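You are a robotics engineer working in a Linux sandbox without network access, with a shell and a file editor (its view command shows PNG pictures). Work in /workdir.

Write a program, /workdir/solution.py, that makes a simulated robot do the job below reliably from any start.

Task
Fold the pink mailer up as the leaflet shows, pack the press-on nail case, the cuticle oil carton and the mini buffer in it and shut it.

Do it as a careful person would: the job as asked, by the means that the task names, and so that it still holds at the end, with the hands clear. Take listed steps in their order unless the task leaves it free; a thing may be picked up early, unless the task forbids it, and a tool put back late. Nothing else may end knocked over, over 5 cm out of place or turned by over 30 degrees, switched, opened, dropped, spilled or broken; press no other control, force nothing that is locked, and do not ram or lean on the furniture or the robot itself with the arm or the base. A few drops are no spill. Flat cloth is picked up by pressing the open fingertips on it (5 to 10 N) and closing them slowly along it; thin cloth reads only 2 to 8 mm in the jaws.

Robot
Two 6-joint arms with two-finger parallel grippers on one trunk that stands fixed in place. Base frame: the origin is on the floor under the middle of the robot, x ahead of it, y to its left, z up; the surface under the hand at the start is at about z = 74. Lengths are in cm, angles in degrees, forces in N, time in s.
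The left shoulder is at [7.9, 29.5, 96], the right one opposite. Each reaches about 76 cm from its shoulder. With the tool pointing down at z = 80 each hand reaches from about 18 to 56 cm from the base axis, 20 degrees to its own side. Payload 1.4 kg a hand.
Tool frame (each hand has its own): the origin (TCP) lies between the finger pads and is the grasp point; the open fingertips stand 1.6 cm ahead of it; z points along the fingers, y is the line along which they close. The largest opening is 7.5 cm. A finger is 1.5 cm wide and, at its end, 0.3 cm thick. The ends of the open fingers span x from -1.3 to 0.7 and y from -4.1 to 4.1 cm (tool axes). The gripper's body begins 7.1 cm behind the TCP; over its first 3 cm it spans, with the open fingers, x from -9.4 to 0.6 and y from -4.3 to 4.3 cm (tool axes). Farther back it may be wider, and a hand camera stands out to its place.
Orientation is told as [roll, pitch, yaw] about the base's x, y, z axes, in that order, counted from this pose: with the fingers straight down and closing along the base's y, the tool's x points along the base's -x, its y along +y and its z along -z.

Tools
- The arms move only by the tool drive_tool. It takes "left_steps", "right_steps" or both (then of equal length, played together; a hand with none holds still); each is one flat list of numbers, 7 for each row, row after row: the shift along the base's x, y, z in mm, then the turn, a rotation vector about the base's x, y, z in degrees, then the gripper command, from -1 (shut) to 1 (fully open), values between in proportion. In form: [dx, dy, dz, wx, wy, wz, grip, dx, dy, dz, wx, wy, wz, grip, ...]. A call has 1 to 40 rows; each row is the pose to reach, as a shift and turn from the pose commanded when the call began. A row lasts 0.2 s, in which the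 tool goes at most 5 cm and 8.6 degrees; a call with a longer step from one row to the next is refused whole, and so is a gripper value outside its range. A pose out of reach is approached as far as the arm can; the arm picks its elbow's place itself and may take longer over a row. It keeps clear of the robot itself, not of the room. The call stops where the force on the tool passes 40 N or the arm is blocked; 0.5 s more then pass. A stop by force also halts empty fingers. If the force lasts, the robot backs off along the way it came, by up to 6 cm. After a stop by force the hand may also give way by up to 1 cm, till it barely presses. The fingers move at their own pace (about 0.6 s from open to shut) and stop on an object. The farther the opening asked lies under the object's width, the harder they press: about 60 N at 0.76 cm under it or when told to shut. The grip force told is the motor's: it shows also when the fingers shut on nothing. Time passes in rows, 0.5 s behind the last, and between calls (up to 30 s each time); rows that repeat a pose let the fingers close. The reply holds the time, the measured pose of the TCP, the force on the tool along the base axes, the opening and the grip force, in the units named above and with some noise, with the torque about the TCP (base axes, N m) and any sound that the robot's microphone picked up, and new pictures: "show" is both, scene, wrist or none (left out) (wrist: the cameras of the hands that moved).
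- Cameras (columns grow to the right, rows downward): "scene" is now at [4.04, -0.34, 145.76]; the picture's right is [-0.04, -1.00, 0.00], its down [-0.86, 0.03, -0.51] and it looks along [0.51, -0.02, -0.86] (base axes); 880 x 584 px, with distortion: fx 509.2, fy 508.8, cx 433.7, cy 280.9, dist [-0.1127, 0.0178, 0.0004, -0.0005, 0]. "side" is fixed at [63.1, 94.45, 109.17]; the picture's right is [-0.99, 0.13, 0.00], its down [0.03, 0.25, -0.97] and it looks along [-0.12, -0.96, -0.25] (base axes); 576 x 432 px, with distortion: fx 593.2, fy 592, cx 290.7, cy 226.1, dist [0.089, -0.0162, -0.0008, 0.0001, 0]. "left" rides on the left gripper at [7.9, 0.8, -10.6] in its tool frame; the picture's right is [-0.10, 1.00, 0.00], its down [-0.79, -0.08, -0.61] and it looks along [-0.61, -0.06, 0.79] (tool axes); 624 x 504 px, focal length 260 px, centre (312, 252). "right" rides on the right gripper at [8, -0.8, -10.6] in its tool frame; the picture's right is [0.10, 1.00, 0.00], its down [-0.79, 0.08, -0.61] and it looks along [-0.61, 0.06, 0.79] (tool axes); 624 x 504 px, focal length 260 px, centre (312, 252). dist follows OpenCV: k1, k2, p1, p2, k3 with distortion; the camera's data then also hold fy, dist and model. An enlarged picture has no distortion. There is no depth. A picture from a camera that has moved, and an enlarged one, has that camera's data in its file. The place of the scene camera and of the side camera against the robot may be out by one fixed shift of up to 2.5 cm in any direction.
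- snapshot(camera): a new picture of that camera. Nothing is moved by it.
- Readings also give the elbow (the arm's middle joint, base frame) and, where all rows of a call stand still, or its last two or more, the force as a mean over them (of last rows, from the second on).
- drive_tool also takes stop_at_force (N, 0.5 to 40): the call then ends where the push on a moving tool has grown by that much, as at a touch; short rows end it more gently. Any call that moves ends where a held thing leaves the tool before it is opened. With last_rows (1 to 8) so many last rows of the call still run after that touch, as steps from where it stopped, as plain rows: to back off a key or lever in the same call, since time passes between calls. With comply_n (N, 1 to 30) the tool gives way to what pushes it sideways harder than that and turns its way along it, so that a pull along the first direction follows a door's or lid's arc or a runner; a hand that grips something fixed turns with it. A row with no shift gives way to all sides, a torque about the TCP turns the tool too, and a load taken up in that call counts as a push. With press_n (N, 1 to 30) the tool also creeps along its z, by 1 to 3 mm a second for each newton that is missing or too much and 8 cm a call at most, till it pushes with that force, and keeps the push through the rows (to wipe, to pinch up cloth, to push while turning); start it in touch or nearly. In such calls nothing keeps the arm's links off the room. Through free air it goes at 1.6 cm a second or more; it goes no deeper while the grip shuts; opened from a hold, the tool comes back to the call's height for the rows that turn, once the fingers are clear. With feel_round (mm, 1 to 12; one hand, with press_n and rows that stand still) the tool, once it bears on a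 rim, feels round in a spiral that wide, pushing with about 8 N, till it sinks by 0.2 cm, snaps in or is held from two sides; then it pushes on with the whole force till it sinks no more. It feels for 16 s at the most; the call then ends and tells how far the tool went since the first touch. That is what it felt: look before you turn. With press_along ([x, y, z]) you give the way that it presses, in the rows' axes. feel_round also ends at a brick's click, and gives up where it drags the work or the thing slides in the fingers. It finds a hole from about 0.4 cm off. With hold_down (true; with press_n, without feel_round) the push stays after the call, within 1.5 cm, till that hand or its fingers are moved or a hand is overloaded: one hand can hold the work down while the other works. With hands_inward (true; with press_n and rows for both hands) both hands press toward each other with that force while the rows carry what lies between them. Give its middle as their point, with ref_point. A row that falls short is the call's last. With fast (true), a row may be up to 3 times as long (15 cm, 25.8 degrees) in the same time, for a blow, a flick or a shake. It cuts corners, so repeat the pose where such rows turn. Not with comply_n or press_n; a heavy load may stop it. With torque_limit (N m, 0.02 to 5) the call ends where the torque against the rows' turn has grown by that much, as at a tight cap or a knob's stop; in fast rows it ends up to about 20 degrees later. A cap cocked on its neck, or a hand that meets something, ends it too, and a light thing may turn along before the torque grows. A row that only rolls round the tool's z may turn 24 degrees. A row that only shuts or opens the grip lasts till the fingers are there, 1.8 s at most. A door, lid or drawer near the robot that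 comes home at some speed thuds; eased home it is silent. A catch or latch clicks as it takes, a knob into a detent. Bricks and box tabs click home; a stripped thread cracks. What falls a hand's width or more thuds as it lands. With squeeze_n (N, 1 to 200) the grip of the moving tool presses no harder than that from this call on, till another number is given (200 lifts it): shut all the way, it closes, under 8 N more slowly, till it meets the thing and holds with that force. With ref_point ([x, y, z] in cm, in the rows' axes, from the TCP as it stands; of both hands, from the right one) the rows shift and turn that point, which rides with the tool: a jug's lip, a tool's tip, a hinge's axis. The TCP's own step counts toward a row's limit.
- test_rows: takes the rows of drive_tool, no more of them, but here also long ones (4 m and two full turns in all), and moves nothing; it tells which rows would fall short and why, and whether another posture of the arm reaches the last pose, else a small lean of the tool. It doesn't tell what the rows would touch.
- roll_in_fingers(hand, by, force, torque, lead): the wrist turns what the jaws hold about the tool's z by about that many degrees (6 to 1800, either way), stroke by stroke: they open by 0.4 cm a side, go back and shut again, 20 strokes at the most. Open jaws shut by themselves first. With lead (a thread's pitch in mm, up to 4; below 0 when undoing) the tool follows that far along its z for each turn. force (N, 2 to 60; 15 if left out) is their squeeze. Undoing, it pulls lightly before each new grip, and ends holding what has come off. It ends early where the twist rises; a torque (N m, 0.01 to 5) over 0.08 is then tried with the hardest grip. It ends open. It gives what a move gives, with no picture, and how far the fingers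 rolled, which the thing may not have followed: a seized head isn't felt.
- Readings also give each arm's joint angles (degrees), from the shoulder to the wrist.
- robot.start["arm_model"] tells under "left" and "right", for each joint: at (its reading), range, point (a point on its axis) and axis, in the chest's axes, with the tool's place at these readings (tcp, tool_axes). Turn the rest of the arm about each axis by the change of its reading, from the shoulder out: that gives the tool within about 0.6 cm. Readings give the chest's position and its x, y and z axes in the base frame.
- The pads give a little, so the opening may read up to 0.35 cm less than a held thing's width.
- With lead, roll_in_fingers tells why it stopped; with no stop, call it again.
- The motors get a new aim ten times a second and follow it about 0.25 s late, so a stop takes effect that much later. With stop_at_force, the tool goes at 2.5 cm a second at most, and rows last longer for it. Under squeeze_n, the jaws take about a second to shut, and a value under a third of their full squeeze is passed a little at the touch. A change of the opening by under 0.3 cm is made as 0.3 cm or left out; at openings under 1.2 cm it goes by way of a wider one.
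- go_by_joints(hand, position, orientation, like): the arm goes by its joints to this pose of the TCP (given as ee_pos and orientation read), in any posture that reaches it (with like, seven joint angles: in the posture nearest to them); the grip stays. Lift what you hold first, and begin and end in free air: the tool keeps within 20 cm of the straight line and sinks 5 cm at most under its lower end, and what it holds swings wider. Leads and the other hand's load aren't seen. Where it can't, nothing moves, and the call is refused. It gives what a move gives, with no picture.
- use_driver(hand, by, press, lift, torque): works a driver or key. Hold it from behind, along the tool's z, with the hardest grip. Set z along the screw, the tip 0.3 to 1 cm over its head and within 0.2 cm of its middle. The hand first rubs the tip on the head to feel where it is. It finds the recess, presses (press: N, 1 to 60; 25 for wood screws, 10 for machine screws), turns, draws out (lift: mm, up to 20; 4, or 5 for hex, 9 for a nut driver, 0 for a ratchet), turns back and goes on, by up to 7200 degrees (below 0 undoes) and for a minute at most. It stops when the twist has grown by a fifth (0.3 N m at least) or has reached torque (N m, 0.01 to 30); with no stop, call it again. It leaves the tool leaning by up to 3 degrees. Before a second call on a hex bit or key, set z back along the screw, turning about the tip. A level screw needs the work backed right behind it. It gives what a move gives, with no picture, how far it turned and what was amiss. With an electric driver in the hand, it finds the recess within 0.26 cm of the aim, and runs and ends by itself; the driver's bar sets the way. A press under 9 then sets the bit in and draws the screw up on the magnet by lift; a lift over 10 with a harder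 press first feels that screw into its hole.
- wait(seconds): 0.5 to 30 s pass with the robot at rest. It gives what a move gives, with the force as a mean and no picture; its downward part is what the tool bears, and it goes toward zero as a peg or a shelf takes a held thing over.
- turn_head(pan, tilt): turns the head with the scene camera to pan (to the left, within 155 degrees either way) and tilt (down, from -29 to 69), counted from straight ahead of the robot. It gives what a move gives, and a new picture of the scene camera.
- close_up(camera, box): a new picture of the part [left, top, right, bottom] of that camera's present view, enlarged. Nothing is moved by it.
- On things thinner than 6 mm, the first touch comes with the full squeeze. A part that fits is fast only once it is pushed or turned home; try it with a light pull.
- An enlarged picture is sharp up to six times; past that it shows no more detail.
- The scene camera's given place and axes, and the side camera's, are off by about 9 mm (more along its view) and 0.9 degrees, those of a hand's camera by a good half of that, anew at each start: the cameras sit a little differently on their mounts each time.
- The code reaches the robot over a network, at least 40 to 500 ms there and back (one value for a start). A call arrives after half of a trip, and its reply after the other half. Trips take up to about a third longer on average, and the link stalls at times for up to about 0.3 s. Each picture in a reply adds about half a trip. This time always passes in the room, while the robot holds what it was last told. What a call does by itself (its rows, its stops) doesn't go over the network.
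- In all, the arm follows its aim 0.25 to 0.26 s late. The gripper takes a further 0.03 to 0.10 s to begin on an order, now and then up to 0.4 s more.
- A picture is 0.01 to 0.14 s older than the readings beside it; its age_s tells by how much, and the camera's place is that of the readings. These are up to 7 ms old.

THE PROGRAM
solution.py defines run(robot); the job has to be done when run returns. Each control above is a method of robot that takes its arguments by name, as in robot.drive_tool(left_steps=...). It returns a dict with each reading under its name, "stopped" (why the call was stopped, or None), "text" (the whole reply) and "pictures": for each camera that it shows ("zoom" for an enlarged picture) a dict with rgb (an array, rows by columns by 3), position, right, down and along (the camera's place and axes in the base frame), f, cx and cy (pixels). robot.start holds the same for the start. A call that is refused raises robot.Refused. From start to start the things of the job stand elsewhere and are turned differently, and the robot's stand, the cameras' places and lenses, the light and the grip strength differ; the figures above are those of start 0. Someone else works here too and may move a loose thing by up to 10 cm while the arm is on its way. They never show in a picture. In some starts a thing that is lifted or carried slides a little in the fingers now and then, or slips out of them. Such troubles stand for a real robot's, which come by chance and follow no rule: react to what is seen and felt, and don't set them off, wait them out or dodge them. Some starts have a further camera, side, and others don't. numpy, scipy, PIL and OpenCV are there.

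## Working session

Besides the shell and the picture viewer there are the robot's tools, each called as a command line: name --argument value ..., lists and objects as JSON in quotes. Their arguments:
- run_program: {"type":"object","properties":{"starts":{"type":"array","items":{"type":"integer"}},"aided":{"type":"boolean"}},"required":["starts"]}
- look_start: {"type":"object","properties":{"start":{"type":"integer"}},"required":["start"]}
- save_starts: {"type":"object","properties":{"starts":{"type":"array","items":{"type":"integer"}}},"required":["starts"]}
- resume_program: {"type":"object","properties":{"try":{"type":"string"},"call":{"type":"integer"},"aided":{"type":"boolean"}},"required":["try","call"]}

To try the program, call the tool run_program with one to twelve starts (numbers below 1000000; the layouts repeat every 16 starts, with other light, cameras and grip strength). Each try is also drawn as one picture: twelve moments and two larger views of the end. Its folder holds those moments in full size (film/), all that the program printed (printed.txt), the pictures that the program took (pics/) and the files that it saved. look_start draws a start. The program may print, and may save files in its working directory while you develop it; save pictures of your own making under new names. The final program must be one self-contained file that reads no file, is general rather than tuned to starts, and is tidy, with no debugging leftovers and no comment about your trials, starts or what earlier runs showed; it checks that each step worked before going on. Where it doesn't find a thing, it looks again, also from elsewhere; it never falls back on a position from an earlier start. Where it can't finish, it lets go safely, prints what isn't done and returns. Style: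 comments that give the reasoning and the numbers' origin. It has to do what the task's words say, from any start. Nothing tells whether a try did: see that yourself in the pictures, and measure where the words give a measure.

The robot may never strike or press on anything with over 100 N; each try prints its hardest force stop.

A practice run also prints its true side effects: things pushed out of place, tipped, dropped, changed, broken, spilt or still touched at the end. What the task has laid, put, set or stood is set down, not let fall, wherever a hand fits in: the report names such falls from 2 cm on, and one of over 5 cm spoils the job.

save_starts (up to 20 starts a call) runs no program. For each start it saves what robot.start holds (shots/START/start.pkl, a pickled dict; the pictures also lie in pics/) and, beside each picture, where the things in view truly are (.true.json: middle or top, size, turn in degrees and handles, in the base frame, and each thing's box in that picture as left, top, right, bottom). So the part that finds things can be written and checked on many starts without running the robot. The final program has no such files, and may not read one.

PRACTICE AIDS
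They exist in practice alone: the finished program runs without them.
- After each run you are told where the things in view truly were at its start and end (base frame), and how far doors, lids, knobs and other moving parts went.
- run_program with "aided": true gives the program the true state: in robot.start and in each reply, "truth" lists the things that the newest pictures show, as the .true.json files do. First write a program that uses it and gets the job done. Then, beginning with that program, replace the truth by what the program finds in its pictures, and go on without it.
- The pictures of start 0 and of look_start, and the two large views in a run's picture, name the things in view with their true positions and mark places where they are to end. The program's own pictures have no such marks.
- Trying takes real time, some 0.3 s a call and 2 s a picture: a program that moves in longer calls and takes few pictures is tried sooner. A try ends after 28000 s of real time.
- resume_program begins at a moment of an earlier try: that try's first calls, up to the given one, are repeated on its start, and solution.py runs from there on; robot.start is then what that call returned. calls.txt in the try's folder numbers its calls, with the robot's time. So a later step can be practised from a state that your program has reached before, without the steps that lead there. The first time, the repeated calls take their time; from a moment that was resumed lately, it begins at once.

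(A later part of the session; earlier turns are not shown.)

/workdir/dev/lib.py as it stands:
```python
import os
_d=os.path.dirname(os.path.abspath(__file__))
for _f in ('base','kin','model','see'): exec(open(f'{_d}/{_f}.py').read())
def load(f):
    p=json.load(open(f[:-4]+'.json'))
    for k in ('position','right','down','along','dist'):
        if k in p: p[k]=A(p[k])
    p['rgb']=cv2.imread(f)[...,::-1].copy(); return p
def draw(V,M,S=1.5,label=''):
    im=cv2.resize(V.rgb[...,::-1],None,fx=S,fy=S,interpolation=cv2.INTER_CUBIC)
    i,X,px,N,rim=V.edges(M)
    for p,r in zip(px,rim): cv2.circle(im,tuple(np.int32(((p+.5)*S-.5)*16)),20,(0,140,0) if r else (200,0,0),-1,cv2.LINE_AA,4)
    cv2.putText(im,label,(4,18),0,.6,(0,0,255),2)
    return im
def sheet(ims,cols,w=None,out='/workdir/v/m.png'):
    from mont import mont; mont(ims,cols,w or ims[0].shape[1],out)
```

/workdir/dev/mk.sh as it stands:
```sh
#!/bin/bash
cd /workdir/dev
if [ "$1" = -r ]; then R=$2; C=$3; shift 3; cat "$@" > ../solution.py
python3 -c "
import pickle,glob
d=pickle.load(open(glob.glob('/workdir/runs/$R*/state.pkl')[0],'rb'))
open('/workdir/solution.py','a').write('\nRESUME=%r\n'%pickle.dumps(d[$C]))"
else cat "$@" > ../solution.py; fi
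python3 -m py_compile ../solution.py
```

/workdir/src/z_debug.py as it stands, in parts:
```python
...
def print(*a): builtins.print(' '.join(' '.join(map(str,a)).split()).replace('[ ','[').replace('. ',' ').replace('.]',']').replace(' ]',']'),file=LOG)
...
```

```bash
cd /workdir/src; cat e_see.py z_debug.py lib.py; cat mk.sh sub.py
```

```text
# ---------------------------------------------------------------- seeing the mailer

def edge_samples(pitch=0.7):
    """Points along the blank's cut edges and creases: panel's number, place, direction, and the way that a cut faces."""
    rows = []
    for k, (name, (parent, crease, out, outline)) in enumerate(PANELS.items()):
        for a, b in zip(vec(outline), np.roll(outline, -1, 0)):
            def along(point, way):
                return abs((a - point) @ way) + abs((b - point) @ way) < 0.02
            if not any(child[0] == name and along(*child[1:3]) for child in PANELS.values()):
                n, facing = max(1, round(norm(b - a) / pitch)), unit(b - a)[::-1] * (-1, 1)
                facing *= 0 if parent and along(crease, out) else np.sign((a - np.mean(outline, 0)) @ facing)
                rows += [(k, *(a + (b - a) * (i + .5) / n), *unit(b - a), *facing) for i in range(n)]
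    return vec(rows)


def carried_by(name):
    return {name}.union(*[carried_by(child) for child, panel in PANELS.items() if panel[0] == name])


SAMPLES = edge_samples()
MOVES_WITH = {name: np.isin(SAMPLES[:, 0], [list(PANELS).index(n) for n in carried_by(name)]) for name in PANELS}


def card_depth(mailer, eye, X):
    """Where the rays from the eye through X first meet card, as a share of the way to X (inf: nowhere)."""
    first = np.full(len(X), np.inf)
    for name, (N, offset) in SIDES.items():
        R, t = mailer.frame(name)
        start, rays = (eye - t) @ R, (X - eye) @ R
        k = (np.sign(start[2]) * CARD / 2 - start[2]) / (rays[:, 2] + 1e-9)
        hit = (k > 0) & ((start[:2] + k[:, None] * rays[:, :2]) @ N > offset).all(1)
        first = np.where(hit, np.minimum(first, k), first)
    return first


def colours(rgb, blur=0.9):
    """Pinkness, yellowness and lightness. As logarithms they change by a mere constant with light and colour cast."""
    r, g, b = np.moveaxis(np.log(cv2.GaussianBlur(rgb.astype(np.float32), (0, 0), blur) + 12), -1, 0)
    return r + b - 2 * g, r - b, (r + g + b) / 3


# The model's edges as a camera sees them: number of the sample, place, pixel, normal in the picture (off the card),
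# whether it is on the outline, how wide its cut face looks in cm, and its share where several lie on one spot.
Edges = namedtuple('Edges', 'i X px N rim cut share')


class View:
    """A picture made ready for fitting. turn (about the pivot) and shift put its camera's place right."""

    def __init__(self, picture, pivot=None, balls=()):
        self.given, self.rgb = picture, picture['rgb']
        self.pivot = picture['position'] if pivot is None else pivot
        self.turn, self.shift = np.eye(3), np.zeros(3)
        self.pink, self.yellow, self.light = colours(self.rgb)
        self.red, self.blind = (self.pink + self.yellow) / 2, np.zeros_like(self.pink)
        ring = np.outer(cos(np.arange(0, 360, 30)), picture['right']) + np.outer(sin(np.arange(0, 360, 30)), picture['down'])
        for X, r in balls:
            ray = X - picture['position']
            if ray @ picture['along'] > max(0.45 * norm(ray), r):
                cv2.fillConvexPoly(self.blind, np.int32(project(picture, X + 1.15 * r * ring)), 1)

    @property
    def camera(self):
        return {**self.given, 'position': self.pivot + self.turn @ (self.given['position'] - self.pivot) + self.shift,
                **{k: self.turn @ self.given[k] for k in ('right', 'down', 'along')}}

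    def scale(self, X):
        """Pixels to the centimetre."""
        cam = self.camera
        return cam['f'] / np.median((X - cam['position']) @ cam['along'])

    def edges(self, mailer):
        cam = self.camera
        eye, (X, T, out) = cam['position'], np.zeros((3, len(SAMPLES), 3))
        for k, name in enumerate(PANELS):
            (R, t), i = mailer.frame(name), SAMPLES[:, 0] == k
            X[i] = t + SAMPLES[i, 1:3] @ R[:, :2].T + R[:, 2] * np.sign((eye - t) @ R[:, 2]) * CARD / 2
            T[i], out[i] = SAMPLES[i, 3:5] @ R[:, :2].T, SAMPLES[i, 5:7] @ R[:, :2].T
        px = project(cam, X)
        i = np.flatnonzero((unit(X - eye) @ cam['along'] > 0.45) & (px > 4).all(1) & (px + 5 < self.pink.shape[::-1]).all(1))
        X, T, px, cut = X[i], T[i], px[i], CARD * dot(out[i], unit(eye - X[i])).clip(0)
        side = unit(np.cross(X - eye, T))
        here, one, other = card_depth(mailer, eye, np.r_[X, X + side * .45, X - side * .45]).reshape(3, -1)
        seen = (here > 1 - 0.35 / norm(X - eye)) & (np.isfinite(np.minimum(one, other)) | (cut > 0.2))
        side *= np.where(np.isinf(one) == np.isinf(other), np.sign(dot(side, out[i]) + 1e-9), np.where(np.isinf(one), 1, -1))[:, None]
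        N = unit((project(cam, X + T * .1) - px)[:, ::-1] * (-1, 1))
        N *= np.sign(dot(project(cam, X + side * .1) - px, N))[:, None]
        rays = unit(X - eye)[seen]
        crowd = np.maximum(1 - np.sqrt(np.abs(2 - 2 * rays @ rays.T)) * norm(X - eye)[seen] / 0.5, 0).sum(0)
        return Edges(*(a[seen] for a in (i, X, px, N, np.isinf(one) != np.isinf(other), cut)), 1 / crowd)

    def evidence(self, edges, reach):
        """How much like each edge the picture looks (0 to 1; nan: hidden) up to reach cm beside it, and the pixels to a step."""
        scale, (px, N, cut) = self.scale(edges.X), (a[:, None] for a in (edges.px, edges.N, edges.cut))
        step = max(0.6, 0.06 * scale)
        n, k = int(reach * scale / step) + 1, round(max(0.27 * scale, 3) / step)
        offsets = np.arange(-n - k, n + k + 1)[:, None] * step

        def profile(image, by=0.0, slides=(-.7, 0, .7), border=cv2.BORDER_REPLICATE):
            lines = [px + N * (offsets + by) + N[..., ::-1] * (-s * k * step, s * k * step) for s in slides]
            return np.mean([cv2.remap(image, np.float32(m), None, cv2.INTER_LINEAR, borderMode=border, borderValue=1) for m in lines], 0)

        def change(values, by):
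            return values[:, k - by:len(offsets) - k - by] - values[:, k + by:len(offsets) - k + by]

        def likeness(strength):
            return strength.clip(0) ** 2 / (1 + strength ** 2)
        pink, light, red = profile(self.pink), profile(self.light), profile(self.red, cut[..., None] * scale / 2)
        # The outline is where the pink ends; an edge in front of other card is a step or a dark line in the lightness.
        furrow = (light[:, :-2 * k] + light[:, 2 * k:]) / 2 - light[:, k:-k]
        line = np.maximum(np.abs(change(light, 1)) / .16, furrow / .08) * (np.abs(change(pink, k)) < .25)
        border = np.where(edges.rim[:, None], likeness(change(pink, k // 2) / .09), 0.6 * likeness(line))
        # A cut face is white and black, and so less red than card or wood on either side.
        band, trust = likeness((np.minimum(red[:, :-2 * k], red[:, 2 * k:]) - red[:, k:-k]) / np.where(edges.rim[:, None], .03, .05)), np.clip(cut * scale - 1, 0, 1)
        both = border + trust * np.where(edges.rim[:, None], .3, .8) * (band - border)
        return np.where(profile(self.blind, 0, (0,), cv2.BORDER_CONSTANT)[:, k:-k] < .01, both, np.nan), step


def best_offsets(J, likeness, share, prior, wide, rng):
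    """The changes z (in units of their spread) that bring the edges, which move by J z, onto what looks like them."""
    n, rows, z = likeness.shape[1] // 2, np.arange(len(J)), np.zeros(J.shape[1])
    cover = np.eye(len(z))
    for blur in (6, 5, 4, 3, 2.5, 2) if wide else ():
        soft = cv2.GaussianBlur(cv2.dilate(np.float32(likeness), np.ones((1, int(blur) * 2 - 1))), (31, 1), blur / 1.5)
        soft, Z = np.pad(soft, ((0, 0), (1, 1)), constant_values=.1), rng.multivariate_normal(z, cover, 1500)
        score = soft[rows, np.clip(np.rint(Z @ J.T) + n + 1, 0, 2 * n + 2).astype(int)] @ share - 1.5 * dot(Z + prior, Z + prior)
        best = Z[np.argsort(-score)[:60]]
        z, cover = best.mean(0), np.cov(best.T) * 1.3 + 1e-4 * np.eye(len(z))
    offsets = np.arange(-n, n + 1)
    for width in np.geomspace(min(6, n / 2.5), 1.5, 8):
        near = np.exp(-.5 * ((offsets - (J @ z)[:, None]) / width) ** 2)
        pull = near * likeness ** 2
        aim = pull @ offsets / (pull.sum(1) + 1e-9)
        weight = share * pull.sum(1) / (pull.sum(1) + 0.05 * near.sum(1) + 1e-9) / (4 * max(width, 2) ** 2)
        H = J.T @ (J * weight[:, None]) + np.eye(len(z))
        z = np.linalg.solve(H, J.T @ (weight * aim) - prior)
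    return z


def fit(view, mailer, turn=0, shift=0, place=0, yaw=0, reach=2.5, **creases):
    """Fit the camera, the base and the creases to a picture; the arguments tell how unsure each is.

    Gives the mailer, and the share of its outline that was found.
    """
    spread = vec([turn] * 3 + [shift] * 3 + [place] * 2 + [yaw] + list(creases.values())) + 1e-3
    total, rng = 0 * spread, np.random.default_rng(0)
    for search in (reach, 1.0, 0.4):
        i, X, px, N, rim, _, share = edges = view.edges(mailer)
        if len(i) < 12:
            return mailer, 0.0
        cam, (likeness, step) = view.camera, view.evidence(edges, search)
        G = np.stack([dot(project(cam, X + e * .05) - px, N) / .05 for e in np.eye(3)], 1) / step

        def about(point):
            return np.radians(np.cross(X - point, G))
        J = [-about(view.pivot + view.shift), -G, G[:, :2], about(mailer.centre)[:, 2:]]
        for name in creases:
            point, out, up = mailer.crease(name)
            J.append((about(point) @ np.cross(out, up) * MOVES_WITH[name][i])[:, None])
        J = np.hstack(J) * spread
        z = best_offsets(J, np.nan_to_num(likeness, nan=.1), share, total / spread, search > 1.5, rng)
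        d = z * spread
        total += d
        view.turn, view.shift = spin(d[:3]) @ view.turn, view.shift + d[3:6]
        mailer = mailer.moved(mailer.centre[:2] + d[6:8], mailer.yaw + d[8])
        mailer = mailer.but(**{name: mailer.angle[name] + a for name, a in zip(creases, d[9:])})
    n = likeness.shape[1] // 2
    found = likeness[np.arange(len(i)), np.clip(np.rint(J @ z) + n, 0, 2 * n).astype(int)][rim]
    return mailer, share[rim] @ (found > .4) / max(share[rim] @ np.isfinite(found), 10)


def agreement(view, mailer, within=0.15):
    """Each edge sample that the picture bears out, within so many cm, counts for the model; each other one against it."""
    edges = view.edges(mailer)
    if not len(edges.i):
        return 0.0
    return np.nansum(edges.share * (view.evidence(edges, within)[0].max(1) - np.where(edges.rim | (edges.cut > 0.15), .4, .2)))


def likely_angles(mailer, name, spread, step):
    low, high = {'lid': (-90, 92), 'win': (-15, 125), 'tuc': (-15, 172), 'fea': (-45, 115), 'bea': (-45, 115)}.get(name[:3], (0, 96))
    return np.unique(np.clip(mailer.angle[name] + np.arange(-4 * spread, 4 * spread + 1, step), low, high))


def with_angles(mailer, angles):
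    """The two creases of a side wall's narrow top bend alike."""
    return mailer.but(**{twin: angle for name, angle in angles for twin in (name, name.replace('inner', 'top'))})


def scan(views, mailer, **creases):
    """Try one or two creases at all angles that they may have, for a bend that failed leaves them far from the expected ones."""
    def merit(state):
        return (sum(agreement(view, state, 0.15 * len(creases) ** 2) for view in views)
                - sum(abs(state.angle[name] - mailer.angle[name]) / spread for name, spread in creases.items()))
    choices = product(*(likely_angles(mailer, name, spread, 4 * len(creases)) for name, spread in creases.items()))
    return max((with_angles(mailer, zip(creases, choice)) for choice in choices), key=merit)


def doubts(mailer, spread, **creases):
    """How unsure the creases are: some by name, and all that are neither flat nor held square, for these shift in handling."""
    return {**{name: spread for name, angle in mailer.angle.items() if angle % 90 and not name.startswith('top')}, **creases}


def refine(views, mailer, **creases):
    """Scan the creases: first those in doubt that hang on each other together, then each by itself."""
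    for pair in (('back', 'lid'), ('lid', 'tuck'), ('outerL', 'innerL'), ('outerR', 'innerR')):
        if all(name in creases for name in pair):
            mailer = scan(views, mailer, **{name: creases[name] for name in pair})
            mailer = fit(views[-1], mailer, reach=1, **dict.fromkeys(pair, 5))[0]
    for name, spread in doubts(mailer, 6, **creases).items():
        if name in creases or name not in ('back', 'lid'):
            mailer = scan(views, mailer, **{name: spread})
    return mailer


def mount_error(picture, p, R, opening):
    """The shift of a hand's camera (tool axes) that puts the open fingertips where it shows them; None if unclear."""
    tips, found = p + vec([(0.6, s * (opening / 2 + .15), TIP) for s in (-1, 1)]) @ R.T, []
    red = cv2.GaussianBlur(picture['rgb'][..., 0].astype(np.float32), (0, 0), 0.7)
    for x, y in np.int32(project(picture, tips)):
        window = red[y - 30:y + 45, x - 30:x + 30]
        ground, finger = np.median(window[:8]), np.percentile(window, 5)
        dark = cv2.morphologyEx(np.uint8(window < .55 * finger + .45 * ground), cv2.MORPH_OPEN, np.ones((3, 3)))
        n, labels = cv2.connectedComponents(dark)
        rows, columns = np.nonzero(labels == 1 + np.argmax(np.bincount(labels[-1], minlength=n + 1)[1:]))
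        if ground < 1.7 * finger + 10 or len(rows) < 100 or rows.min() < 3 or (rows <= rows.min() + 3).sum() > 45:
            return None
        found.append((x - 30 + columns[rows <= rows.min() + 2].mean(), y - 30.5 + rows.min()))
    best = least_squares(lambda d: (project({**picture, 'position': picture['position'] + R @ d}, tips) - found).ravel(), np.zeros(3))
    return best.x if np.abs(best.fun).max() < 2.5 and norm(best.x) < 2 else None


import pickle, time, zlib, base64, traceback, builtins
np.set_printoptions(precision=1, suppress=True, linewidth=200)
RESUME=None; STOP_AT=None; MAX_TIME=9000; K0=None; WATCH=None
SHORT={'fw':'front','bw':'back','lfe':'fearL','rfe':'fearR','lbe':'bearL','rbe':'bearR','low':'outerL','row':'outerR','lwt':'topL','rwt':'topR','liw':'innerL','riw':'innerR','l':'lid','llw':'wingL','rlw':'wingR','tf':'tuck'}
LOG=open('log.txt','w',buffering=1)
def print(*a): builtins.print(' '.join(' '.join(map(str,a)).split()).replace('[ ','[').replace('. ',' ').replace('.]',']').replace(' ]',']'),file=LOG)
class Spy:
    def __init__(s,robot):
        s._r=robot; s.n=0; s.T={}; s.start=robot.start; s.Refused=robot.Refused; s.take(robot.start); s.t=0
    def take(s,r):
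        for t in r.get('truth',[]): s.T[t['name']]=t
        s.t=r.get('t',0) or s.__dict__.get('t',0)
    def __getattr__(s,k):
        f=getattr(s._r,k)
        def call(**kw):
            s.n+=1; r=f(**kw); s.take(r)
            ex=' / '.join(l for l in r['text'].split('\n') if not l.startswith(('t:','left_','right_','chest','head pan','left joints allow','right joints allow','picture','truth','stops so far')) and l.strip())
            if ex and k=='drive_tool': print(' >>',s.n,ex[:150])
            return r
        return call
def holds_table():
    return {**{k:v for k,v in globals().items() if isinstance(v,Way)},**{k+n:w for k,v in globals().items() if isinstance(v,dict) and k.isupper() for n,w in v.items() if isinstance(w,Way)}}
def enc(o):
    if isinstance(o,Way): return ('#way',[k for k,v in holds_table().items() if v is o][0])
    if type(o).__name__ in ('Hand','Space','Table','Map','Thing','Mailer','Plan'): return ('#obj',type(o).__name__,enc(o.__dict__))
    if isinstance(o,dict): return {k:enc(v) for k,v in o.items()}
    if isinstance(o,np.ndarray) and o.size>9999: return ('#zero',o.shape) if o.ndim==3 else o.round(1).clip(-30,30)
    return o
def dec(o):
    if isinstance(o,dict): return {k:dec(v) for k,v in o.items()}
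    if isinstance(o,tuple) and o and isinstance(o[0],str):
        if o[0]=='#way': return holds_table()[o[1]]
        if o[0]=='#zero': return np.zeros(o[1],np.uint8)
        if o[0]=='#obj': c=globals()[o[1]]; x=c.__new__(c); x.__dict__.update(dec(o[2])); return x.but() if o[1]=='Mailer' else x
    return o
class Quit(Exception): pass
class J(Job):
    def __init__(s,robot):
        st=pickle.loads(zlib.decompress(base64.b64decode(RESUME))) if RESUME and robot.start.get('t',1)>0 else None
        if st: robot.start.update({h+k:v for h in HANDS for k,v in (('_ee_pos',(30,0,90)),('_orientation',(0,0,0)),('_opening',0),('_ft_force',(0,0,0))) if h+k not in robot.start})
        if st: robot.start['pictures']={h:dict(rgb=np.full((99,99,3),128,np.uint8),position=vec(50,0,130),along=-UP,right=vec(0,-1,0),down=vec(-1,0,0),f=50,cx=50,cy=50) for h in HANDS}
        s.spy=Spy(robot); super().__init__(s.spy); s.marks={}; s.old={}; s.t0=time.time(); s.k=0; s.k0=0
        if st:
            s.spy.n=st['n']; s.spy.T={**st['T'],**s.spy.T}; s.k0=K0 or st['k']; d=dec(st['job'])
            for h in HANDS:
                H=s.hands[h]; H.__dict__.update(d['hands'][h].__dict__)
                if len(H.causes)!=6*len(H.fixes): H.fixes=H.fixes[:0]; H.readings=ik(h,*H.raw)[0]
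            s.space.__dict__.update(d['space'].__dict__); s.__dict__.update({k:v for k,v in d.items() if k not in ('hands','space')})
            if s.mailer: s.old=dict(s.mailer.angle)
        f0=s.rig.follow
        def follow(name,steps,*a,**kw):
            n=s.spy.n; M=f0(name,steps,*a,**kw); k=[k for k in PANELS if abs(steps[0].mailer.angle[k]-steps[-1].mailer.angle[k])>1]
            if s.spy.T: s.rig.picture(name)
            print(f' {n}-{s.spy.n} follow',*[f'{c} {M.angle[c]:.0f}/{s.true().angle[c]:.0f}' for c in k],s.hands[name].force@M.R,s.changes()); return M
        s.rig.follow=follow; m0=s.rig.move; TR=open('trace.txt','w',buffering=1)
        def move(name,steps,*a,**kw):
            try: m0(name,steps,*a,**kw)
            finally:
                h,M=s.hands[name],s.mailer; ex=''
                if WATCH and WATCH(s,name): s.rig.picture(name); ex=s.changes()
                if M: builtins.print(' '.join(f"{s.spy.n} {name[0]} tip{M.local(h.pose[0]+TIP*h.pose[1][:,2])} lag{(h.aim[0]-h.pose[0])@M.R} {(rotvec(h.aim[1]@h.pose[1].T)@M.R).round()} push{(h.push@M.R).round()} F{(h.force@M.R).round()} o{h.opening} {ex}".split()).replace('[ ','[').replace('. ',' ').replace('.]',']').replace(' ]',']'),file=TR)
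        s.rig.move=move
    def true(s):
        T=s.spy.T
        if not T: return s.mailer
        m=T['pink mailer']
        return Mailer(m['centre'],m['yaw'],**{SHORT[''.join(w[0] for w in n.split()[2:])]:t['now'] for n,t in T.items() if 'now' in t and n.startswith('pink mailer')})
    def changes(s):
        M=s.true(); now={**M.angle,'x':M.centre[0]*3,'y':M.centre[1]*3,'yaw':M.yaw}; d={k:v for k,v in now.items() if abs(v-s.old.get(k,0))>2}; s.old.update(d); t=s.spy.T and s.spy.T['pink mailer']['tilt']
        return '{'+' '.join([f'{k}={v/3:.1f}' if k in 'xy' else f'{k}={v:.0f}' for k,v in d.items()]+[f'TILT {t}']*bool(t))+'}' if d or t else ''
    def errors(s,creases=()):
        T,M=s.true(),s.mailer; e=M.centre-T.centre
        return ' '.join([f'{k}~{M.angle[k]:.0f}/{T.angle[k]:.0f}' for k in PANELS if k in creases or abs(M.angle[k]-T.angle[k])>6]+[f'd{e[:2]}{wrap(M.yaw-T.yaw):.0f}',s.changes()])
    def draw(s,view,M,tag=''):
        im=view.rgb[...,::-1].copy(); im[view.blind>0]=im[view.blind>0]*.7
        i,X,px,N,rim,*_=view.edges(M)
        for p,r in zip(px,rim): cv2.circle(im,tuple(np.int32(p*16)),20,(0,140,0) if r else (200,0,0),-1,cv2.LINE_AA,4)
        for t in s.space.things.values():
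            if (unit(t.corners()-view.camera['position'])@view.camera['along']).min()>.3:
                for p in project(view.camera,t.corners()): cv2.circle(im,tuple(np.int32(p*16)),30,(0,0,255),-1,cv2.LINE_AA,4)
        cv2.imwrite(f'fit{s.spy.n:04d}{tag}.jpg',im)
    def keep(s,view,tag):
        pickle.dump(dict(cam={k:v for k,v in view.given.items() if k!='rgb'},jpg=cv2.imencode('.jpg',view.rgb[...,::-1],[1,97])[1],blind=np.packbits(view.blind>0),pivot=view.pivot,turn=view.turn,shift=view.shift,
            M=enc(s.mailer),T=s.spy.T,wood=s.wood),open(f'view{s.spy.n:04d}{tag}.pkl','wb')); s.views[tag[0]=='h']=view; return view
    views={}
    def hand_view(s,name,*a): return s.keep(super().hand_view(name,*a),name[0])
    def head_view(s,*a,**k): return s.keep(super().head_view(*a,**k),'h')
    def seen(s,f,name,creases):
        h=s.hands[name]; a=h.pose[0]
        try: return getattr(super(),f)(name,**creases)
        finally:
            s.draw(s.views[0],s.mailer)
            if f=='measure': s.draw(s.views[1],s.mailer,'h')
            print(f' {s.spy.n} {f} {name[0]} by{norm(h.pose[0]-a):.1f} {h.pose[0]-h.raw[0]}{rotvec(h.pose[1]@h.raw[1].T).round()}',s.errors(creases))
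    def look(s,name,**creases): return s.seen('look',name,creases)
    def measure(s,name,**creases): s.seen('measure',name,creases)
    def take_stock(s,**creases):
        super().take_stock(**creases); s.draw(s.views[1],s.mailer,'h'); print(f' {s.spy.n} stock',s.errors(creases))
    def tell(s,t):
        T=s.spy.T; n=t.name
        return f"{n.split()[-1]}{s.mailer.local(t.centre)}{wrap(t.yaw-s.mailer.yaw,180):.0f}"+(f" true{s.true().local(T[n]['centre']-t.size*UP/2)}{wrap(T[n]['yaw']-s.true().yaw,180):.0f} t{T[n]['tilt']}" if n in T else '')
    def find_goods(s):
        super().find_goods(); s.draw(s.views[1],s.mailer,'h'); print(f' {s.spy.n} goods',*map(s.tell,s.space.things.values()))
    def look_in(s,name):
        try: t=super().look_in(name); print(f' {s.spy.n} look_in',s.tell(t),name in s.packed); return t
        finally: s.draw(s.views[0],s.mailer)
    def in_hand(s,name,thing,*a):
        r=super().in_hand(name,thing,*a); print(f' {s.spy.n} in_hand',(r.centre-thing.centre)@thing.R); return r
    def look_at(s,name,thing,radius):
        h=s.hands[name]; a=h.shift; r=super().look_at(name,thing,radius); print(f' {s.spy.n} look_at {r} by{norm(h.shift-a):.1f} {h.shift}{rotvec(h.turn).round()}'); return r
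    def feel(s,name,level,most):
        e=super().feel(name,level,most); print(f' {s.spy.n} feel {e:.2f}'); return e
    def hold(s,plan,**k):
        a=s.mailer.pose; b=plan.steps(s.mailer)[-1].mailer.pose
        if apart(a,b)>.1: print(f'{s.spy.n} SLIDE',a,b,plan.way.spot[plan.i],plan.way.pinched or plan.steps(s.mailer)[-1].jaws)
        return super().hold(plan,**k)
    def grip(s,plan,name):
        r=super().grip(plan,name); print(f' {s.spy.n} grip {name} {s.hands[plan.hand].opening}'); return r
    def plan(s,ways,holds):
        plan=super().plan(ways,holds); M=s.mailer
        def say(pl):
            R=M.R.T@pl.steps(M)[-1].R; return f'{pl.hand[0]} {pl.way.spot[pl.i]} z{R[:,2]} x{R[:,0]}'
        print(f'{s.spy.n} PLAN {plan.way.steps.__qualname__.split(".")[0]} {plan.room:.1f}',say(plan),'| '+say(plan.hold) if plan.hold else ''); return plan
    def finish(s,stage):
        s.k+=1
        if s.k<s.k0: return []
        if STOP_AT and STOP_AT in stage[0][0]: s.mark(stage[0][0]); raise Quit
        return super().finish(stage)
    def attempt(s,text,work,creases):
        s.mark(text)
        if time.time()-s.t0>MAX_TIME: raise Quit
        super().attempt(text,work,creases)
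    def mark(s,tag):
        job={k:v for k,v in s.__dict__.items() if k not in ('spy','rig','marks','old','t0','k','k0')}
        s.marks[s.spy.n]=base64.b64encode(zlib.compress(pickle.dumps(dict(n=s.spy.n,T=s.spy.T,k=s.k,job=enc(job)))))
        pickle.dump(s.marks,open('state.pkl','wb')); print(f'== {s.spy.n} {tag} ({time.time()-s.t0:.0f}s, t={s.spy.t:.0f})'); s.last=tag
def run(robot):
    j=J(robot)
    try: j.do()
    except Quit: pass
    except Exception: print('CRASH',traceback.format_exc()[-700:])
    builtins.print(open('log.txt').read().splitlines()[-1][-300:])
import glob as _g, json, os, sys, time, pickle
for _f in sorted(_g.glob('/workdir/src/[a-p]_*.py')): exec(compile(open(_f).read(), _f, 'exec'))
np.set_printoptions(precision=2, suppress=True, linewidth=200)
def load(f):
    p=json.load(open(f[:-4]+'.json'))
    for k in ('position','right','down','along','dist'):
        if k in p: p[k]=vec(p[k])
    p['rgb']=cv2.imread(f)[...,::-1].copy(); return p
def sheet(ims,cols,w=None,out='/workdir/v/m.png'):
    sys.path.append('/workdir/dev'); from mont import mont; mont(ims,cols,w or ims[0].shape[1],out)
def why(S,M,way,top=3,hands=HANDS):
    steps=list(way.steps(M,way.turn,way.spot))
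    for h in hands:
        rows=[]
        for i in range(len(way.turn)):
            c={}
            for k,st in enumerate(steps):
                X,r,m=body(h,st.p[i],st.R[i],st.jaws); q=ik(h,st.p[i],st.R[i])[0]; lim=np.minimum(q-RANGES[:,0],RANGES[:,1]-q)
                d={('J%d'%(lim.argmin()+1) if lim.min()<=m+1e-6 else 'reach'):((m-3)/5,'')}
                off=np.maximum(CHEST[0]-X,X-CHEST[1])
                G={'chest':norm(np.maximum(off,0))+np.minimum(off.max(-1),0),'table':X[:,2]-TABLE+way.allowance('table')}
                G.update({'thing%d'%n:t.gap(X) for n,t in enumerate([S.table,*S.things.values()])})
                G.update({n:(st.mailer.gap(n,X)+way.allowance(n)-r)*WORTH+r for n in PANELS if st.mailer.outline(n)[:,2].max()>TABLE+.5})
                for n,g in G.items(): b=(g-r).argmin(); d[n]=((g-r)[b],str(BALLS[b,:3].round()).replace('. ',' ') if b<len(BALLS) else 'arm')
                for n,(v,b) in d.items():
                    if n not in c or v<c[n][0]: c[n]=(v,k,b)
            w=sorted(c.items(),key=lambda e:e[1][0])[:3]; rows.append((w[0][1][0],i,w))
        for v,i,w in sorted(rows,key=lambda e:-e[0])[:top]:
            R=M.R.T@steps[1].R[i]; print('  ',h[0],i,'z',R[:,2].round(1),'x',R[:,0].round(1),way.spot[i],*[f'{n} {a:.1f}@{k}{b}' for n,(a,k,b) in w])
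def top(p,z=74):
    X,Y=np.meshgrid(np.arange(105,10,-1/2),np.arange(62,-72,-1/2),indexing='ij')
    m=project(p,np.stack([X,Y,0*X+z],-1).reshape(-1,3)).reshape(*X.shape,2)
    return lambda im:cv2.remap(im,np.float32(m),None,1)
def shot(s,cam='scene',run=102): return load(sorted(_g.glob(f'/workdir/runs/{run}_start{s}/pics/*{cam}.png'))[-1])
def truth(s): return {t['name']:t for t in json.load(open(f'/workdir/shots/{s}/pics/000_scene.true.json'))['things']}
SET=(0,1,2,3,4,5,6,7,8,11,12,14)
def headview(p):
    v=View(p); cv2.fillPoly(v.blind,[np.int32(project(p,vec([(18,y,85.4) for y in range(-45,46,5)]+[(0,45,85.4),(0,-45,85.4)])))],1); return v
def survey(s):
    v=headview(shot(s)); w=v.wood=wood_colour(v); M,q=find(v,w,Mailer((45,-5),0),40); M,f=fit(v,M,turn=.6,shift=1.5,place=9,yaw=9)
    tray,qt=find(v,w,Thing(TRAY,vec(55,5,TABLE),0),40,90); return v,M,tray,Table(v,w,M,tray),(q,f,qt)

def state(run,n):
    import zlib,base64
    src=open('/workdir/src/z_debug.py').read(); exec(src[src.index('def holds_table'):src.index('class Quit')],globals())
    st=pickle.loads(zlib.decompress(base64.b64decode(pickle.load(open(f'/workdir/runs/{run}/state.pkl','rb'))[n])))
    j=Job.__new__(Job); j.__dict__.update(dec(st['job'])); return j
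def view(run,n):
    src=open('/workdir/src/z_debug.py').read(); exec(src[src.index('SHORT='):src.index('LOG=')]+src[src.index('def holds_table'):src.index('class Quit')],globals())
    f=n if isinstance(n,str) else _g.glob(f'/workdir/runs/{run}/view{n:04d}*.pkl')[0]
    d=pickle.load(open(f,'rb')); v=View({**d['cam'],'rgb':cv2.imdecode(d['jpg'],1)[...,::-1].copy()},d['pivot']); v.turn,v.shift,v.wood=d['turn'],d['shift'],d['wood']
    v.blind=np.float32(np.unpackbits(d['blind'])[:v.pink.size].reshape(v.pink.shape)); v.M=dec(d['M']); v.truth=T=d['T']
    if T: m=T['pink mailer']; v.T=Mailer(m['centre'],m['yaw'],**{SHORT[''.join(w[0] for w in n.split()[2:])]:t['now'] for n,t in T.items() if 'now' in t and n.startswith('pink mailer')})
    return v
def draw(v,M):
    im=v.rgb[...,::-1].copy(); im[v.blind>0]=im[v.blind>0]*.7; i,X,px,N,rim,*_=v.edges(M)
    for p,r in zip(px,rim): cv2.circle(im,tuple(np.int32(p*16)),20,(0,140,0) if r else (200,0,0),-1,cv2.LINE_AA,4)
    return im
def tabim(v,tab):
    im=np.uint8(np.dstack([tab.map.of(v,v.rgb[...,k]) for k in (2,1,0)])); im[tab.free<0,2]=255; im[tab.inside<0]//=2; return im[::-1,::-1][20:215].copy()
_state=state
def state(run,n):
    j=_state(run,n); j.space.__dict__.setdefault('bias',{h:np.zeros(6) for h in HANDS}); j.space.__dict__.setdefault('cramped',[]); return j
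#!/bin/bash
# mk.sh            final program;   mk.sh [-r RUN CALL] -d 'python settings' [extra files]   debug build
cd /workdir/src
R=; if [ "$1" = -r ]; then R=$2; C=$3; shift 3; fi
cat [a-p]_*.py > ../solution.py
if [ "$1" = -d ]; then cat z_debug.py >> ../solution.py; echo "$2" >> ../solution.py; shift 2; [ -n "$1" ] && cat "$@" >> ../solution.py; fi
[ -n "$R" ] && python3 -c "
import pickle,glob
d=pickle.load(open(glob.glob('/workdir/runs/$R/state.pkl')[0],'rb'))
open('/workdir/solution.py','a').write('\nRESUME=%r\n'%d[$C])"
python3 -m py_compile ../solution.py
def sub(f,a,b):
    s=open(f).read(); assert s.count(a)==1,(f,a,s.count(a)); open(f,'w').write(s.replace(a,b))
def cut(f,a,z,b):
    s=open(f).read(); i=s.index(a); k=s.index(z,i+1) if z else len(s); open(f,'w').write(s[:i]+b+s[k:])
```

```bash
cd /workdir/src; cat > /tmp/w.py <<'E'
import re,glob
for s in (16,18,25,27,28,30,31):
    f=f'/workdir/runs/125_start{s}/log.txt'; cur={}; out=[]; last=None
    for l in open(f):
        if l.startswith('=='):
            tag=' '.join(l.split()[2:5]).split('(')[0]
            now=(cur.get('wingL'),cur.get('wingR'))
            if now!=last or 'shut' in tag or 'set the' in tag: out.append(f"{l.split()[1]} {tag[:14]}:{now[0]},{now[1]}"); last=now
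        for m in re.finditer(r'\{(.*?)\}',l):
            for k,v in re.findall(r'(\w+)=(-?[\d.]+)',m[1]): cur[k]=v
    print(s,' | '.join(out[2:]))
E
python3 /tmp/w.py; ./lg 125_start28 610 700; W=150 ./tt 125_start28 618 634
```

```text
16 119 raise the back:87,86 | 165 raise the fron:87,90 | 770 shut the lid:87,70 | 825 shut the lid:87,75 | 858 shut the lid:87,75 | 902 shut the lid:87,72
18 98 raise the back:93,92 | 144 raise the fron:93,89 | 463 pack the mini:88,89 | 526 shut the lid:88,89
25 133 raise the back:91,87 | 178 raise the fron:91,86 | 499 pack the cutic:74,86 | 569 set the wings:74,86 | 599 set the wings:75,86 | 612 bend the tuck:82,86 | 649 shut the lid:82,86 | 686 shut the lid:89,89 | 707 shut the lid:89,89 | 736 shut the lid:89,89 | 758 shut the lid:89,89
27 118 raise the back:90,86 | 673 shut the lid:90,86
28 74 bend the wings:89,None | 90 bend the wings:92,None | 135 raise the back:92,88 | 598 put the tray:86,88 | 657 shut the lid:86,88 | 691 shut the lid:89,88 | 713 shut the lid:89,88 | 734 shut the lid:89,88 | 756 shut the lid:89,88
30 108 raise the back:94,88 | 152 raise the fron:94,92 | 540 shut the lid:94,92 | 565 shut the lid:94,92
31 169 raise the back:84,91 | 212 raise the fron:84,86 | 723 shut the lid:84,86
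610 goods tray[-25.6 26.5 0]38
== 610 bend the tuck flap 2272s
610 SLIDE [39.5 -12.1 -92.6] [37 -6 -170] [6.5 -8.6] front
612 look r 0.8 front~90/89 
616 grip front 0.22
622 stock {lid=-63 x=36.2 y=-6.5 yaw=-171}
622 SLIDE [35.9 -7.5 -170] [40 -6 -170] [4 -8.6] front
624 look l 0.4 front~90/89 
628 grip front 0.22
634 stock {back=89 x=39.8 y=-4.8}
634 PLAN carry 1.5 r| l
636 look l 0.4 front~90/89 
640 grip front 0.22
643 look r 1.6 lid~-63/-63 tuck~0/1 {TILT 3}
647 grip tuck 0.22
657 measure r 0.5 lid~-54/-54 tuck~73/69 wingR~88/86 wingL~69/86 {lid=-54 tuck=69 TILT 3}
== 657 shut the lid 2425s
657 PLAN tuck_in 2.5 r| l
659 look r 0.1 lid~-58/-64 tuck~68/65 wingL~69/86 {lid=-64 tuck=65 TILT 3}
662-668 follow tuck 136/65 [-0.6 1 2.9] {lid=-44 y=-3.8 TILT 1}
674 measure r 0.9 lid~0/-3 tuck~132/62 wingR~93/86 wingL~53/86 {lid=-3 tuck=62 y=-2.6 yaw=-176}
691 stock lid~43/40 tuck~61/60 wingL~52/89 {front=90 lid=40 wingL=89 x=39.0 y=5.8 yaw=166}
== 691 shut the lid 2574s
691 PLAN tuck_in 2.5 l [0 23.6] z[-0.3 0.2 -1] x[1 0 -0.3]
693 look l 0.4 lid~42/40 tuck~60/60 wingL~52/89 
696-701 follow tuck 136/75 [-1 -1.8 3.7] {lid=58 tuck=75 x=38.2 y=1.2 yaw=171}
618 r [7.7 -4.6 3] lag[-0.1 -0.1 -0.1] F[-1 -0 0] o3.02
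619 r [7 -5.4 8.6] lag[0.3 0.1 0.2] F[-1 1 -3] o3.02
620 r [5.2 38.7 37.4] lag[0 0.2 0] F[1 -0 -5] o7.49
623 l [4.1 -6.4 8.7] lag[-0.1 -0.1 0.1] F[0 -2 2] o4.5
625 l [4.2 -6 3] lag[-0.1 -0.1 -0.2] F[-1 -0 2] o4.5
626 l [3.9 -5.8 2.9] lag[0 -0.3 -0.2] F[2 -1 3] o4.5
627 l [4.1 -6.3 2.6] lag[-0.1 -0.1 0.1] F[-3 4 -1] o4.5
628 l [4 -6.3 2.5] lag[-0.1 -0.1 0.2] F[-1 2 0] o0.22
629 l [0.2 -7.3 2.3] lag[-0.4 0.4 0.2] p[0 0 -2] F[7 -6 3] o0.22
630 l [4.6 -6.8 2.4] lag[-0.2 0.2 -0] F[3 -5 1] o3.02
631 l [4.1 -6.6 8.2] lag[0.3 -0.2 0.2] F[1 -0 -3] o3.02
632 l [-7.6 -50.7 37.3] lag[0 0.1 0.1] F[-0 0 -4] o7.42
```

```bash
cd /workdir/src; grep -E '^(64[5-9]|65[0-9]|66[0-9]|670) ' ../runs/125_start28/trace.txt | cut -c1-130; ./lg 125_start25 470 499 | cut -c1-170; ./lg 125_start25 569 686 | cut -c1-170
```

```text
645 r tip[-0.3 17.4 13.5] lag[-0.2 -0.3 0.3] [0 0 0] push[0 0 0] F[1 2 -3] o6.98
646 r tip[-0.3 17.4 13.6] lag[0 -0.3 -0] [-0 -0 1] push[0 0 0] F[-2 1 -1] o6.98
647 r tip[-0.2 17.1 13.7] lag[0 -0.1 -0.1] [1 0 1] push[0 0 0] F[-3 3 0] o0.22
648 r tip[-0.2 16.8 13] lag[0 0.1 -0.4] [2 -0 1] push[0 0 0] F[5 1 2] o0.22
649 r tip[-0.3 16.3 11] lag[0.1 -0.2 -0.1] [0 -0 0] push[0 0 0] F[6 4 2] o0.22
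650 r tip[-0.2 15.8 8.7] lag[-0.1 -0.4 0] [-0 -0 1] push[0 0 0] F[3 3 4] o0.22
651 r tip[-0.3 15.6 11.3] lag[0 -0.3 -0.2] [-1 -1 0] push[0 0 0] F[-5 -3 -1] o0.22
652 r tip[-0.3 15 13.3] lag[0.1 -0.1 -0.2] [-0 -1 1] push[0 0 0] F[0 0 -3] o0.22
653 r tip[-0.3 14.4 15.2] lag[0.1 0 -0.1] [-0 -1 1] push[0 0 0] F[1 0 -4] o0.22
654 r tip[-0.2 14.1 14.9] lag[-0.1 0.3 0.1] [0 0 -0] push[0 0 0] F[-0 -1 -3] o4.46
655 r tip[3.9 12.7 19] lag[0.1 0.1 -0.1] [1 -0 -0] push[0 0 0] F[-0 2 -3] o4.46
658 r tip[0 18.6 16] lag[-0 -0 0.4] [-0 0 -0] push[0 0 0] F[-1 2 3] o4.97
660 r tip[0.4 17.5 14] lag[-0.4 -0.3 0.1] [-1 1 0] push[0 0 0] F[-2 3 0] o4.97
661 r tip[-0.3 17.2 14.1] lag[-0 -0.3 0.3] [-0 0 1] push[0 0 0] F[3 0 2] o4.97
662 r tip[0.1 17.1 14.1] lag[-0.1 -0.1 0.4] [0 1 0] push[0 0 0] F[-5 3 -2] o4.97
663 r tip[0.5 15.6 12.9] lag[-0.5 0.2 0.4] [0 1 -0] push[-0 -2 -1] F[0 3 4] o4.97
664 r tip[0.2 14.5 12.7] lag[-0.2 -0.4 -0.1] [1 1 0] push[-0 -2 -3] F[2 8 8] o4.72
665 r tip[-0.1 13 13.8] lag[0.1 0.1 -1.1] [2 -1 -1] push[-1 -5 -3] F[-1 8 5] o3.71
666 r tip[-0.2 11.7 14.4] lag[0.2 0.3 -2.4] [5 -3 -2] push[-3 -7 -6] F[5 9 14] o3.49
667 r tip[-0 11.2 11.6] lag[0 0.8 0.3] [1 -0 -1] push[-6 -9 -11] F[-1 1 3] o3.42
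669 r tip[0.9 6.1 13.8] lag[-0.8 0.4 0.8] [1 2 -1] push[-0 -3 -3] F[5 4 -1] o3.42
670 l tip[-3.3 -7.1 2.4] lag[-0.1 0.4 -0] [1 0 -0] push[0 0 0] F[-4 3 -1] o2.99
470 stock front~90/89 back~90/89 outerR~90/90 {front=89 back=89 topR=90 innerR=90}
== 470 pack the press-on nail case 1869s
472 stock wingL~78/91 
476 goods tray[-36.6 10 0]88 case[-42.6 10.3 0.4]87 true[-43.1 10 0.4]88 t0 carton[-35.6 10 0.4]88 true[-35.9 9.7 0.4]88 t0 buffer[-30 9.7 0.4]88 true
476 PLAN pick_and_put 1.5 l [0 16 -2.6 1.8 0] z[0.5 0.2 -0.8] x[-0.9 0.1 -0.5]
478 look_at True 0.5
480 look_at True 1.9
489 look l 0.6 wingL~78/91 
490 in_hand [-2.6 0 0]
496 PLAN look_in 2.5 r [0 0] z[0 0 -1] x[1 -0 0]
499 look r 0.2 {lid=-60 wingL=74}
499 look_in case[-3.2 1.9 0.3]2 true[-3.3 2 0.3]3 t0 True
== 499 pack the cuticle oil carton 1947s
569 look r 0.1 
569 look_in buffer[5.3 1.3 0.3]-88 true[5.4 1.3 0.3]-90 t0 True
== 569 set the wings square 2148s
570 SLIDE [36.9 -9.7 -91.6] [37 -15 -90] [-4 -8.6] front
572 look l 0.6 front~90/89 
575 grip front 0.22
581 stock {y=-14.3 yaw=-89}
581 PLAN refold 1.8 l| r
583 look r 0.5 front~90/89 
585 grip front 0.22
588 look l 1.3 lid~-63/-65 wingL~79/74 {TILT 4}
589-594 follow wingL 136/139 [-2.9 -4.3 2] {wingL=139 TILT 5}
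599 measure l 0.2 lid~-65/-66 wingL~77/75 {lid=-66 wingL=75 TILT 6}
== 599 set the wings square 2255s
599 PLAN refold 1.8 l| r
601 look l 0.2 lid~-66/-66 wingL~79/75 {TILT 6}
602-607 follow wingL 136/136 [-4.9 -7 4.9] {wingL=136 TILT 5}
612 measure l 0.3 lid~-67/-66 wingL~83/82 {wingL=82 TILT 5}
== 612 bend the tuck flap 2299s
615 SLIDE [37.3 -14.4 -87.5] [40 -6 -160] [6.5 -8.6] front
617 look r 0.1 front~90/91 
621 grip front 0.19
627 stock {x=40.0 y=-6.4 yaw=-162}
627 PLAN carry 1.5 r| l
629 look l 0.6 front~90/90 
633 grip front 0.22
636 look r 1.1 lid~-64/-66 tuck~0/0 {y=-5.7 TILT 2}
639 grip tuck 0.22
649 measure r 0.8 lid~-55/-55 tuck~71/70 wingR~87/87 wingL~80/82 {lid=-55 tuck=70 TILT 1}
== 649 shut the lid 2432s
649 PLAN tuck_in 2.5 r| l
651 look r 0.3 lid~-53/-55 tuck~71/70 {TILT 1}
654-659 follow tuck 136/138 [1.1 3.6 5.9] {back=91 lid=-48 tuck=138}
665 measure r 0.2 lid~-14/-17 {lid=-17 tuck=144 x=38.8}
Trying to shut the lid: the lid did not go down.
686 stock lid~28/17 tuck~81/65 wingL~82/89 {back=89 lid=17 tuck=65 wingR=89 wingL=89 x=42.3 y=-4.9 yaw=-125}
== 686 shut the lid 2598s
686 PLAN tuck_in 2.5 r [0 23.6] z[-0.3 0.2 -1] x[1 0 -0.3]
```

```bash
cd /workdir/src; grep -E '^(59[3-8]|60[6-9]|610|66[0-9]|67[0-4]) ' ../runs/125_start25/trace.txt | cut -c1-130
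```

```text
593 l tip[-5 10.4 10.6] lag[-0.4 0.1 -0.3] [0 0 -0] push[3 -0 2] F[-3 -4 2] o3.41
595 l tip[-5.1 10.7 9.9] lag[-0.3 -0.2 0.4] [1 -0 -1] push[0 0 0] F[-4 -6 3] o0.74
596 l tip[-5.9 9.6 10.8] lag[-0.2 0.3 0.7] [1 -0 -0] push[0 0 0] F[4 6 -4] o7.46
597 l tip[-12.3 10 10.2] lag[0.2 -0.1 1.3] [1 -1 -1] push[0 0 0] F[3 6 -6] o7.46
606 l tip[-5.1 11.6 10.9] lag[-0.4 0.2 -0.4] [-0 0 1] push[1 -1 1] F[-5 -7 5] o3.36
608 l tip[-5.1 12 10.4] lag[-0.3 -0.1 0.1] [-0 -0 -0] push[0 0 0] F[-2 -5 3] o0.65
609 l tip[-5.9 11.2 10.8] lag[-0.1 0.1 1] [1 -1 0] push[0 0 0] F[4 7 -5] o7.49
610 l tip[-12.1 11.4 10.5] lag[0.1 -0.1 1.3] [2 -1 -1] push[0 0 0] F[3 7 -6] o7.49
660 r tip[0.2 5.3 14.5] lag[-0.2 1.1 0.1] [2 0 -2] push[0 -3 -3] F[1 1 -2] o3.41
661 l tip[-3.5 -6.2 1.8] lag[0 0.3 0.3] [1 -0 -0] push[0 0 0] F[2 -5 1] o3.0
662 l tip[-2.4 -6.1 7.4] lag[0.4 0.1 0.5] [0 -0 -0] push[0 0 0] F[-1 -1 -3] o3.0
663 l tip[-15.3 -48.3 37.4] lag[0 -0.3 0] [0 -0 0] push[0 0 0] F[-1 1 -2] o7.44
666 r tip[0.4 2.7 13.1] lag[-0.3 1.2 0.7] [2 1 -2] push[-0 -2 -4] F[5 1 2] o3.41
667 r tip[0.4 0.7 12] lag[-0.3 1.1 0.9] [2 1 -1] push[0 -1 -4] F[5 4 0] o3.41
668 r tip[0.3 -0.8 10.5] lag[-0.3 0.8 0.8] [2 1 -1] push[-0 -1 -3] F[5 5 1] o3.41
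669 r tip[0.3 -1.2 10.1] lag[-0.3 0.1 0.2] [0 1 -0] push[-0 -1 -3] F[4 8 2] o3.43
670 r tip[0.3 -1.8 9] lag[-0.3 -0.3 -0.1] [-2 1 -0] push[-0 -1 -3] F[4 6 4] o3.94
671 r tip[0.3 -2.4 7.5] lag[-0.3 -0.3 0.1] [-1 0 -0] push[-0 -0 -3] F[5 6 4] o4.27
672 r tip[0.3 -2.7 8.2] lag[-0.3 -0.6 0] [-2 0 0] push[-0 -1 -3] F[-4 -4 3] o4.82
673 r tip[0.2 -2.4 10.3] lag[-0.2 -1.1 -1] [-4 -1 1] push[0 -1 -3] F[1 -2 12] o4.97
674 r tip[-1.4 -2.7 11.7] lag[1.3 -0.9 -2.4] [-2 -5 1] push[-0 -1 -4] F[3 2 14] o5.11
```

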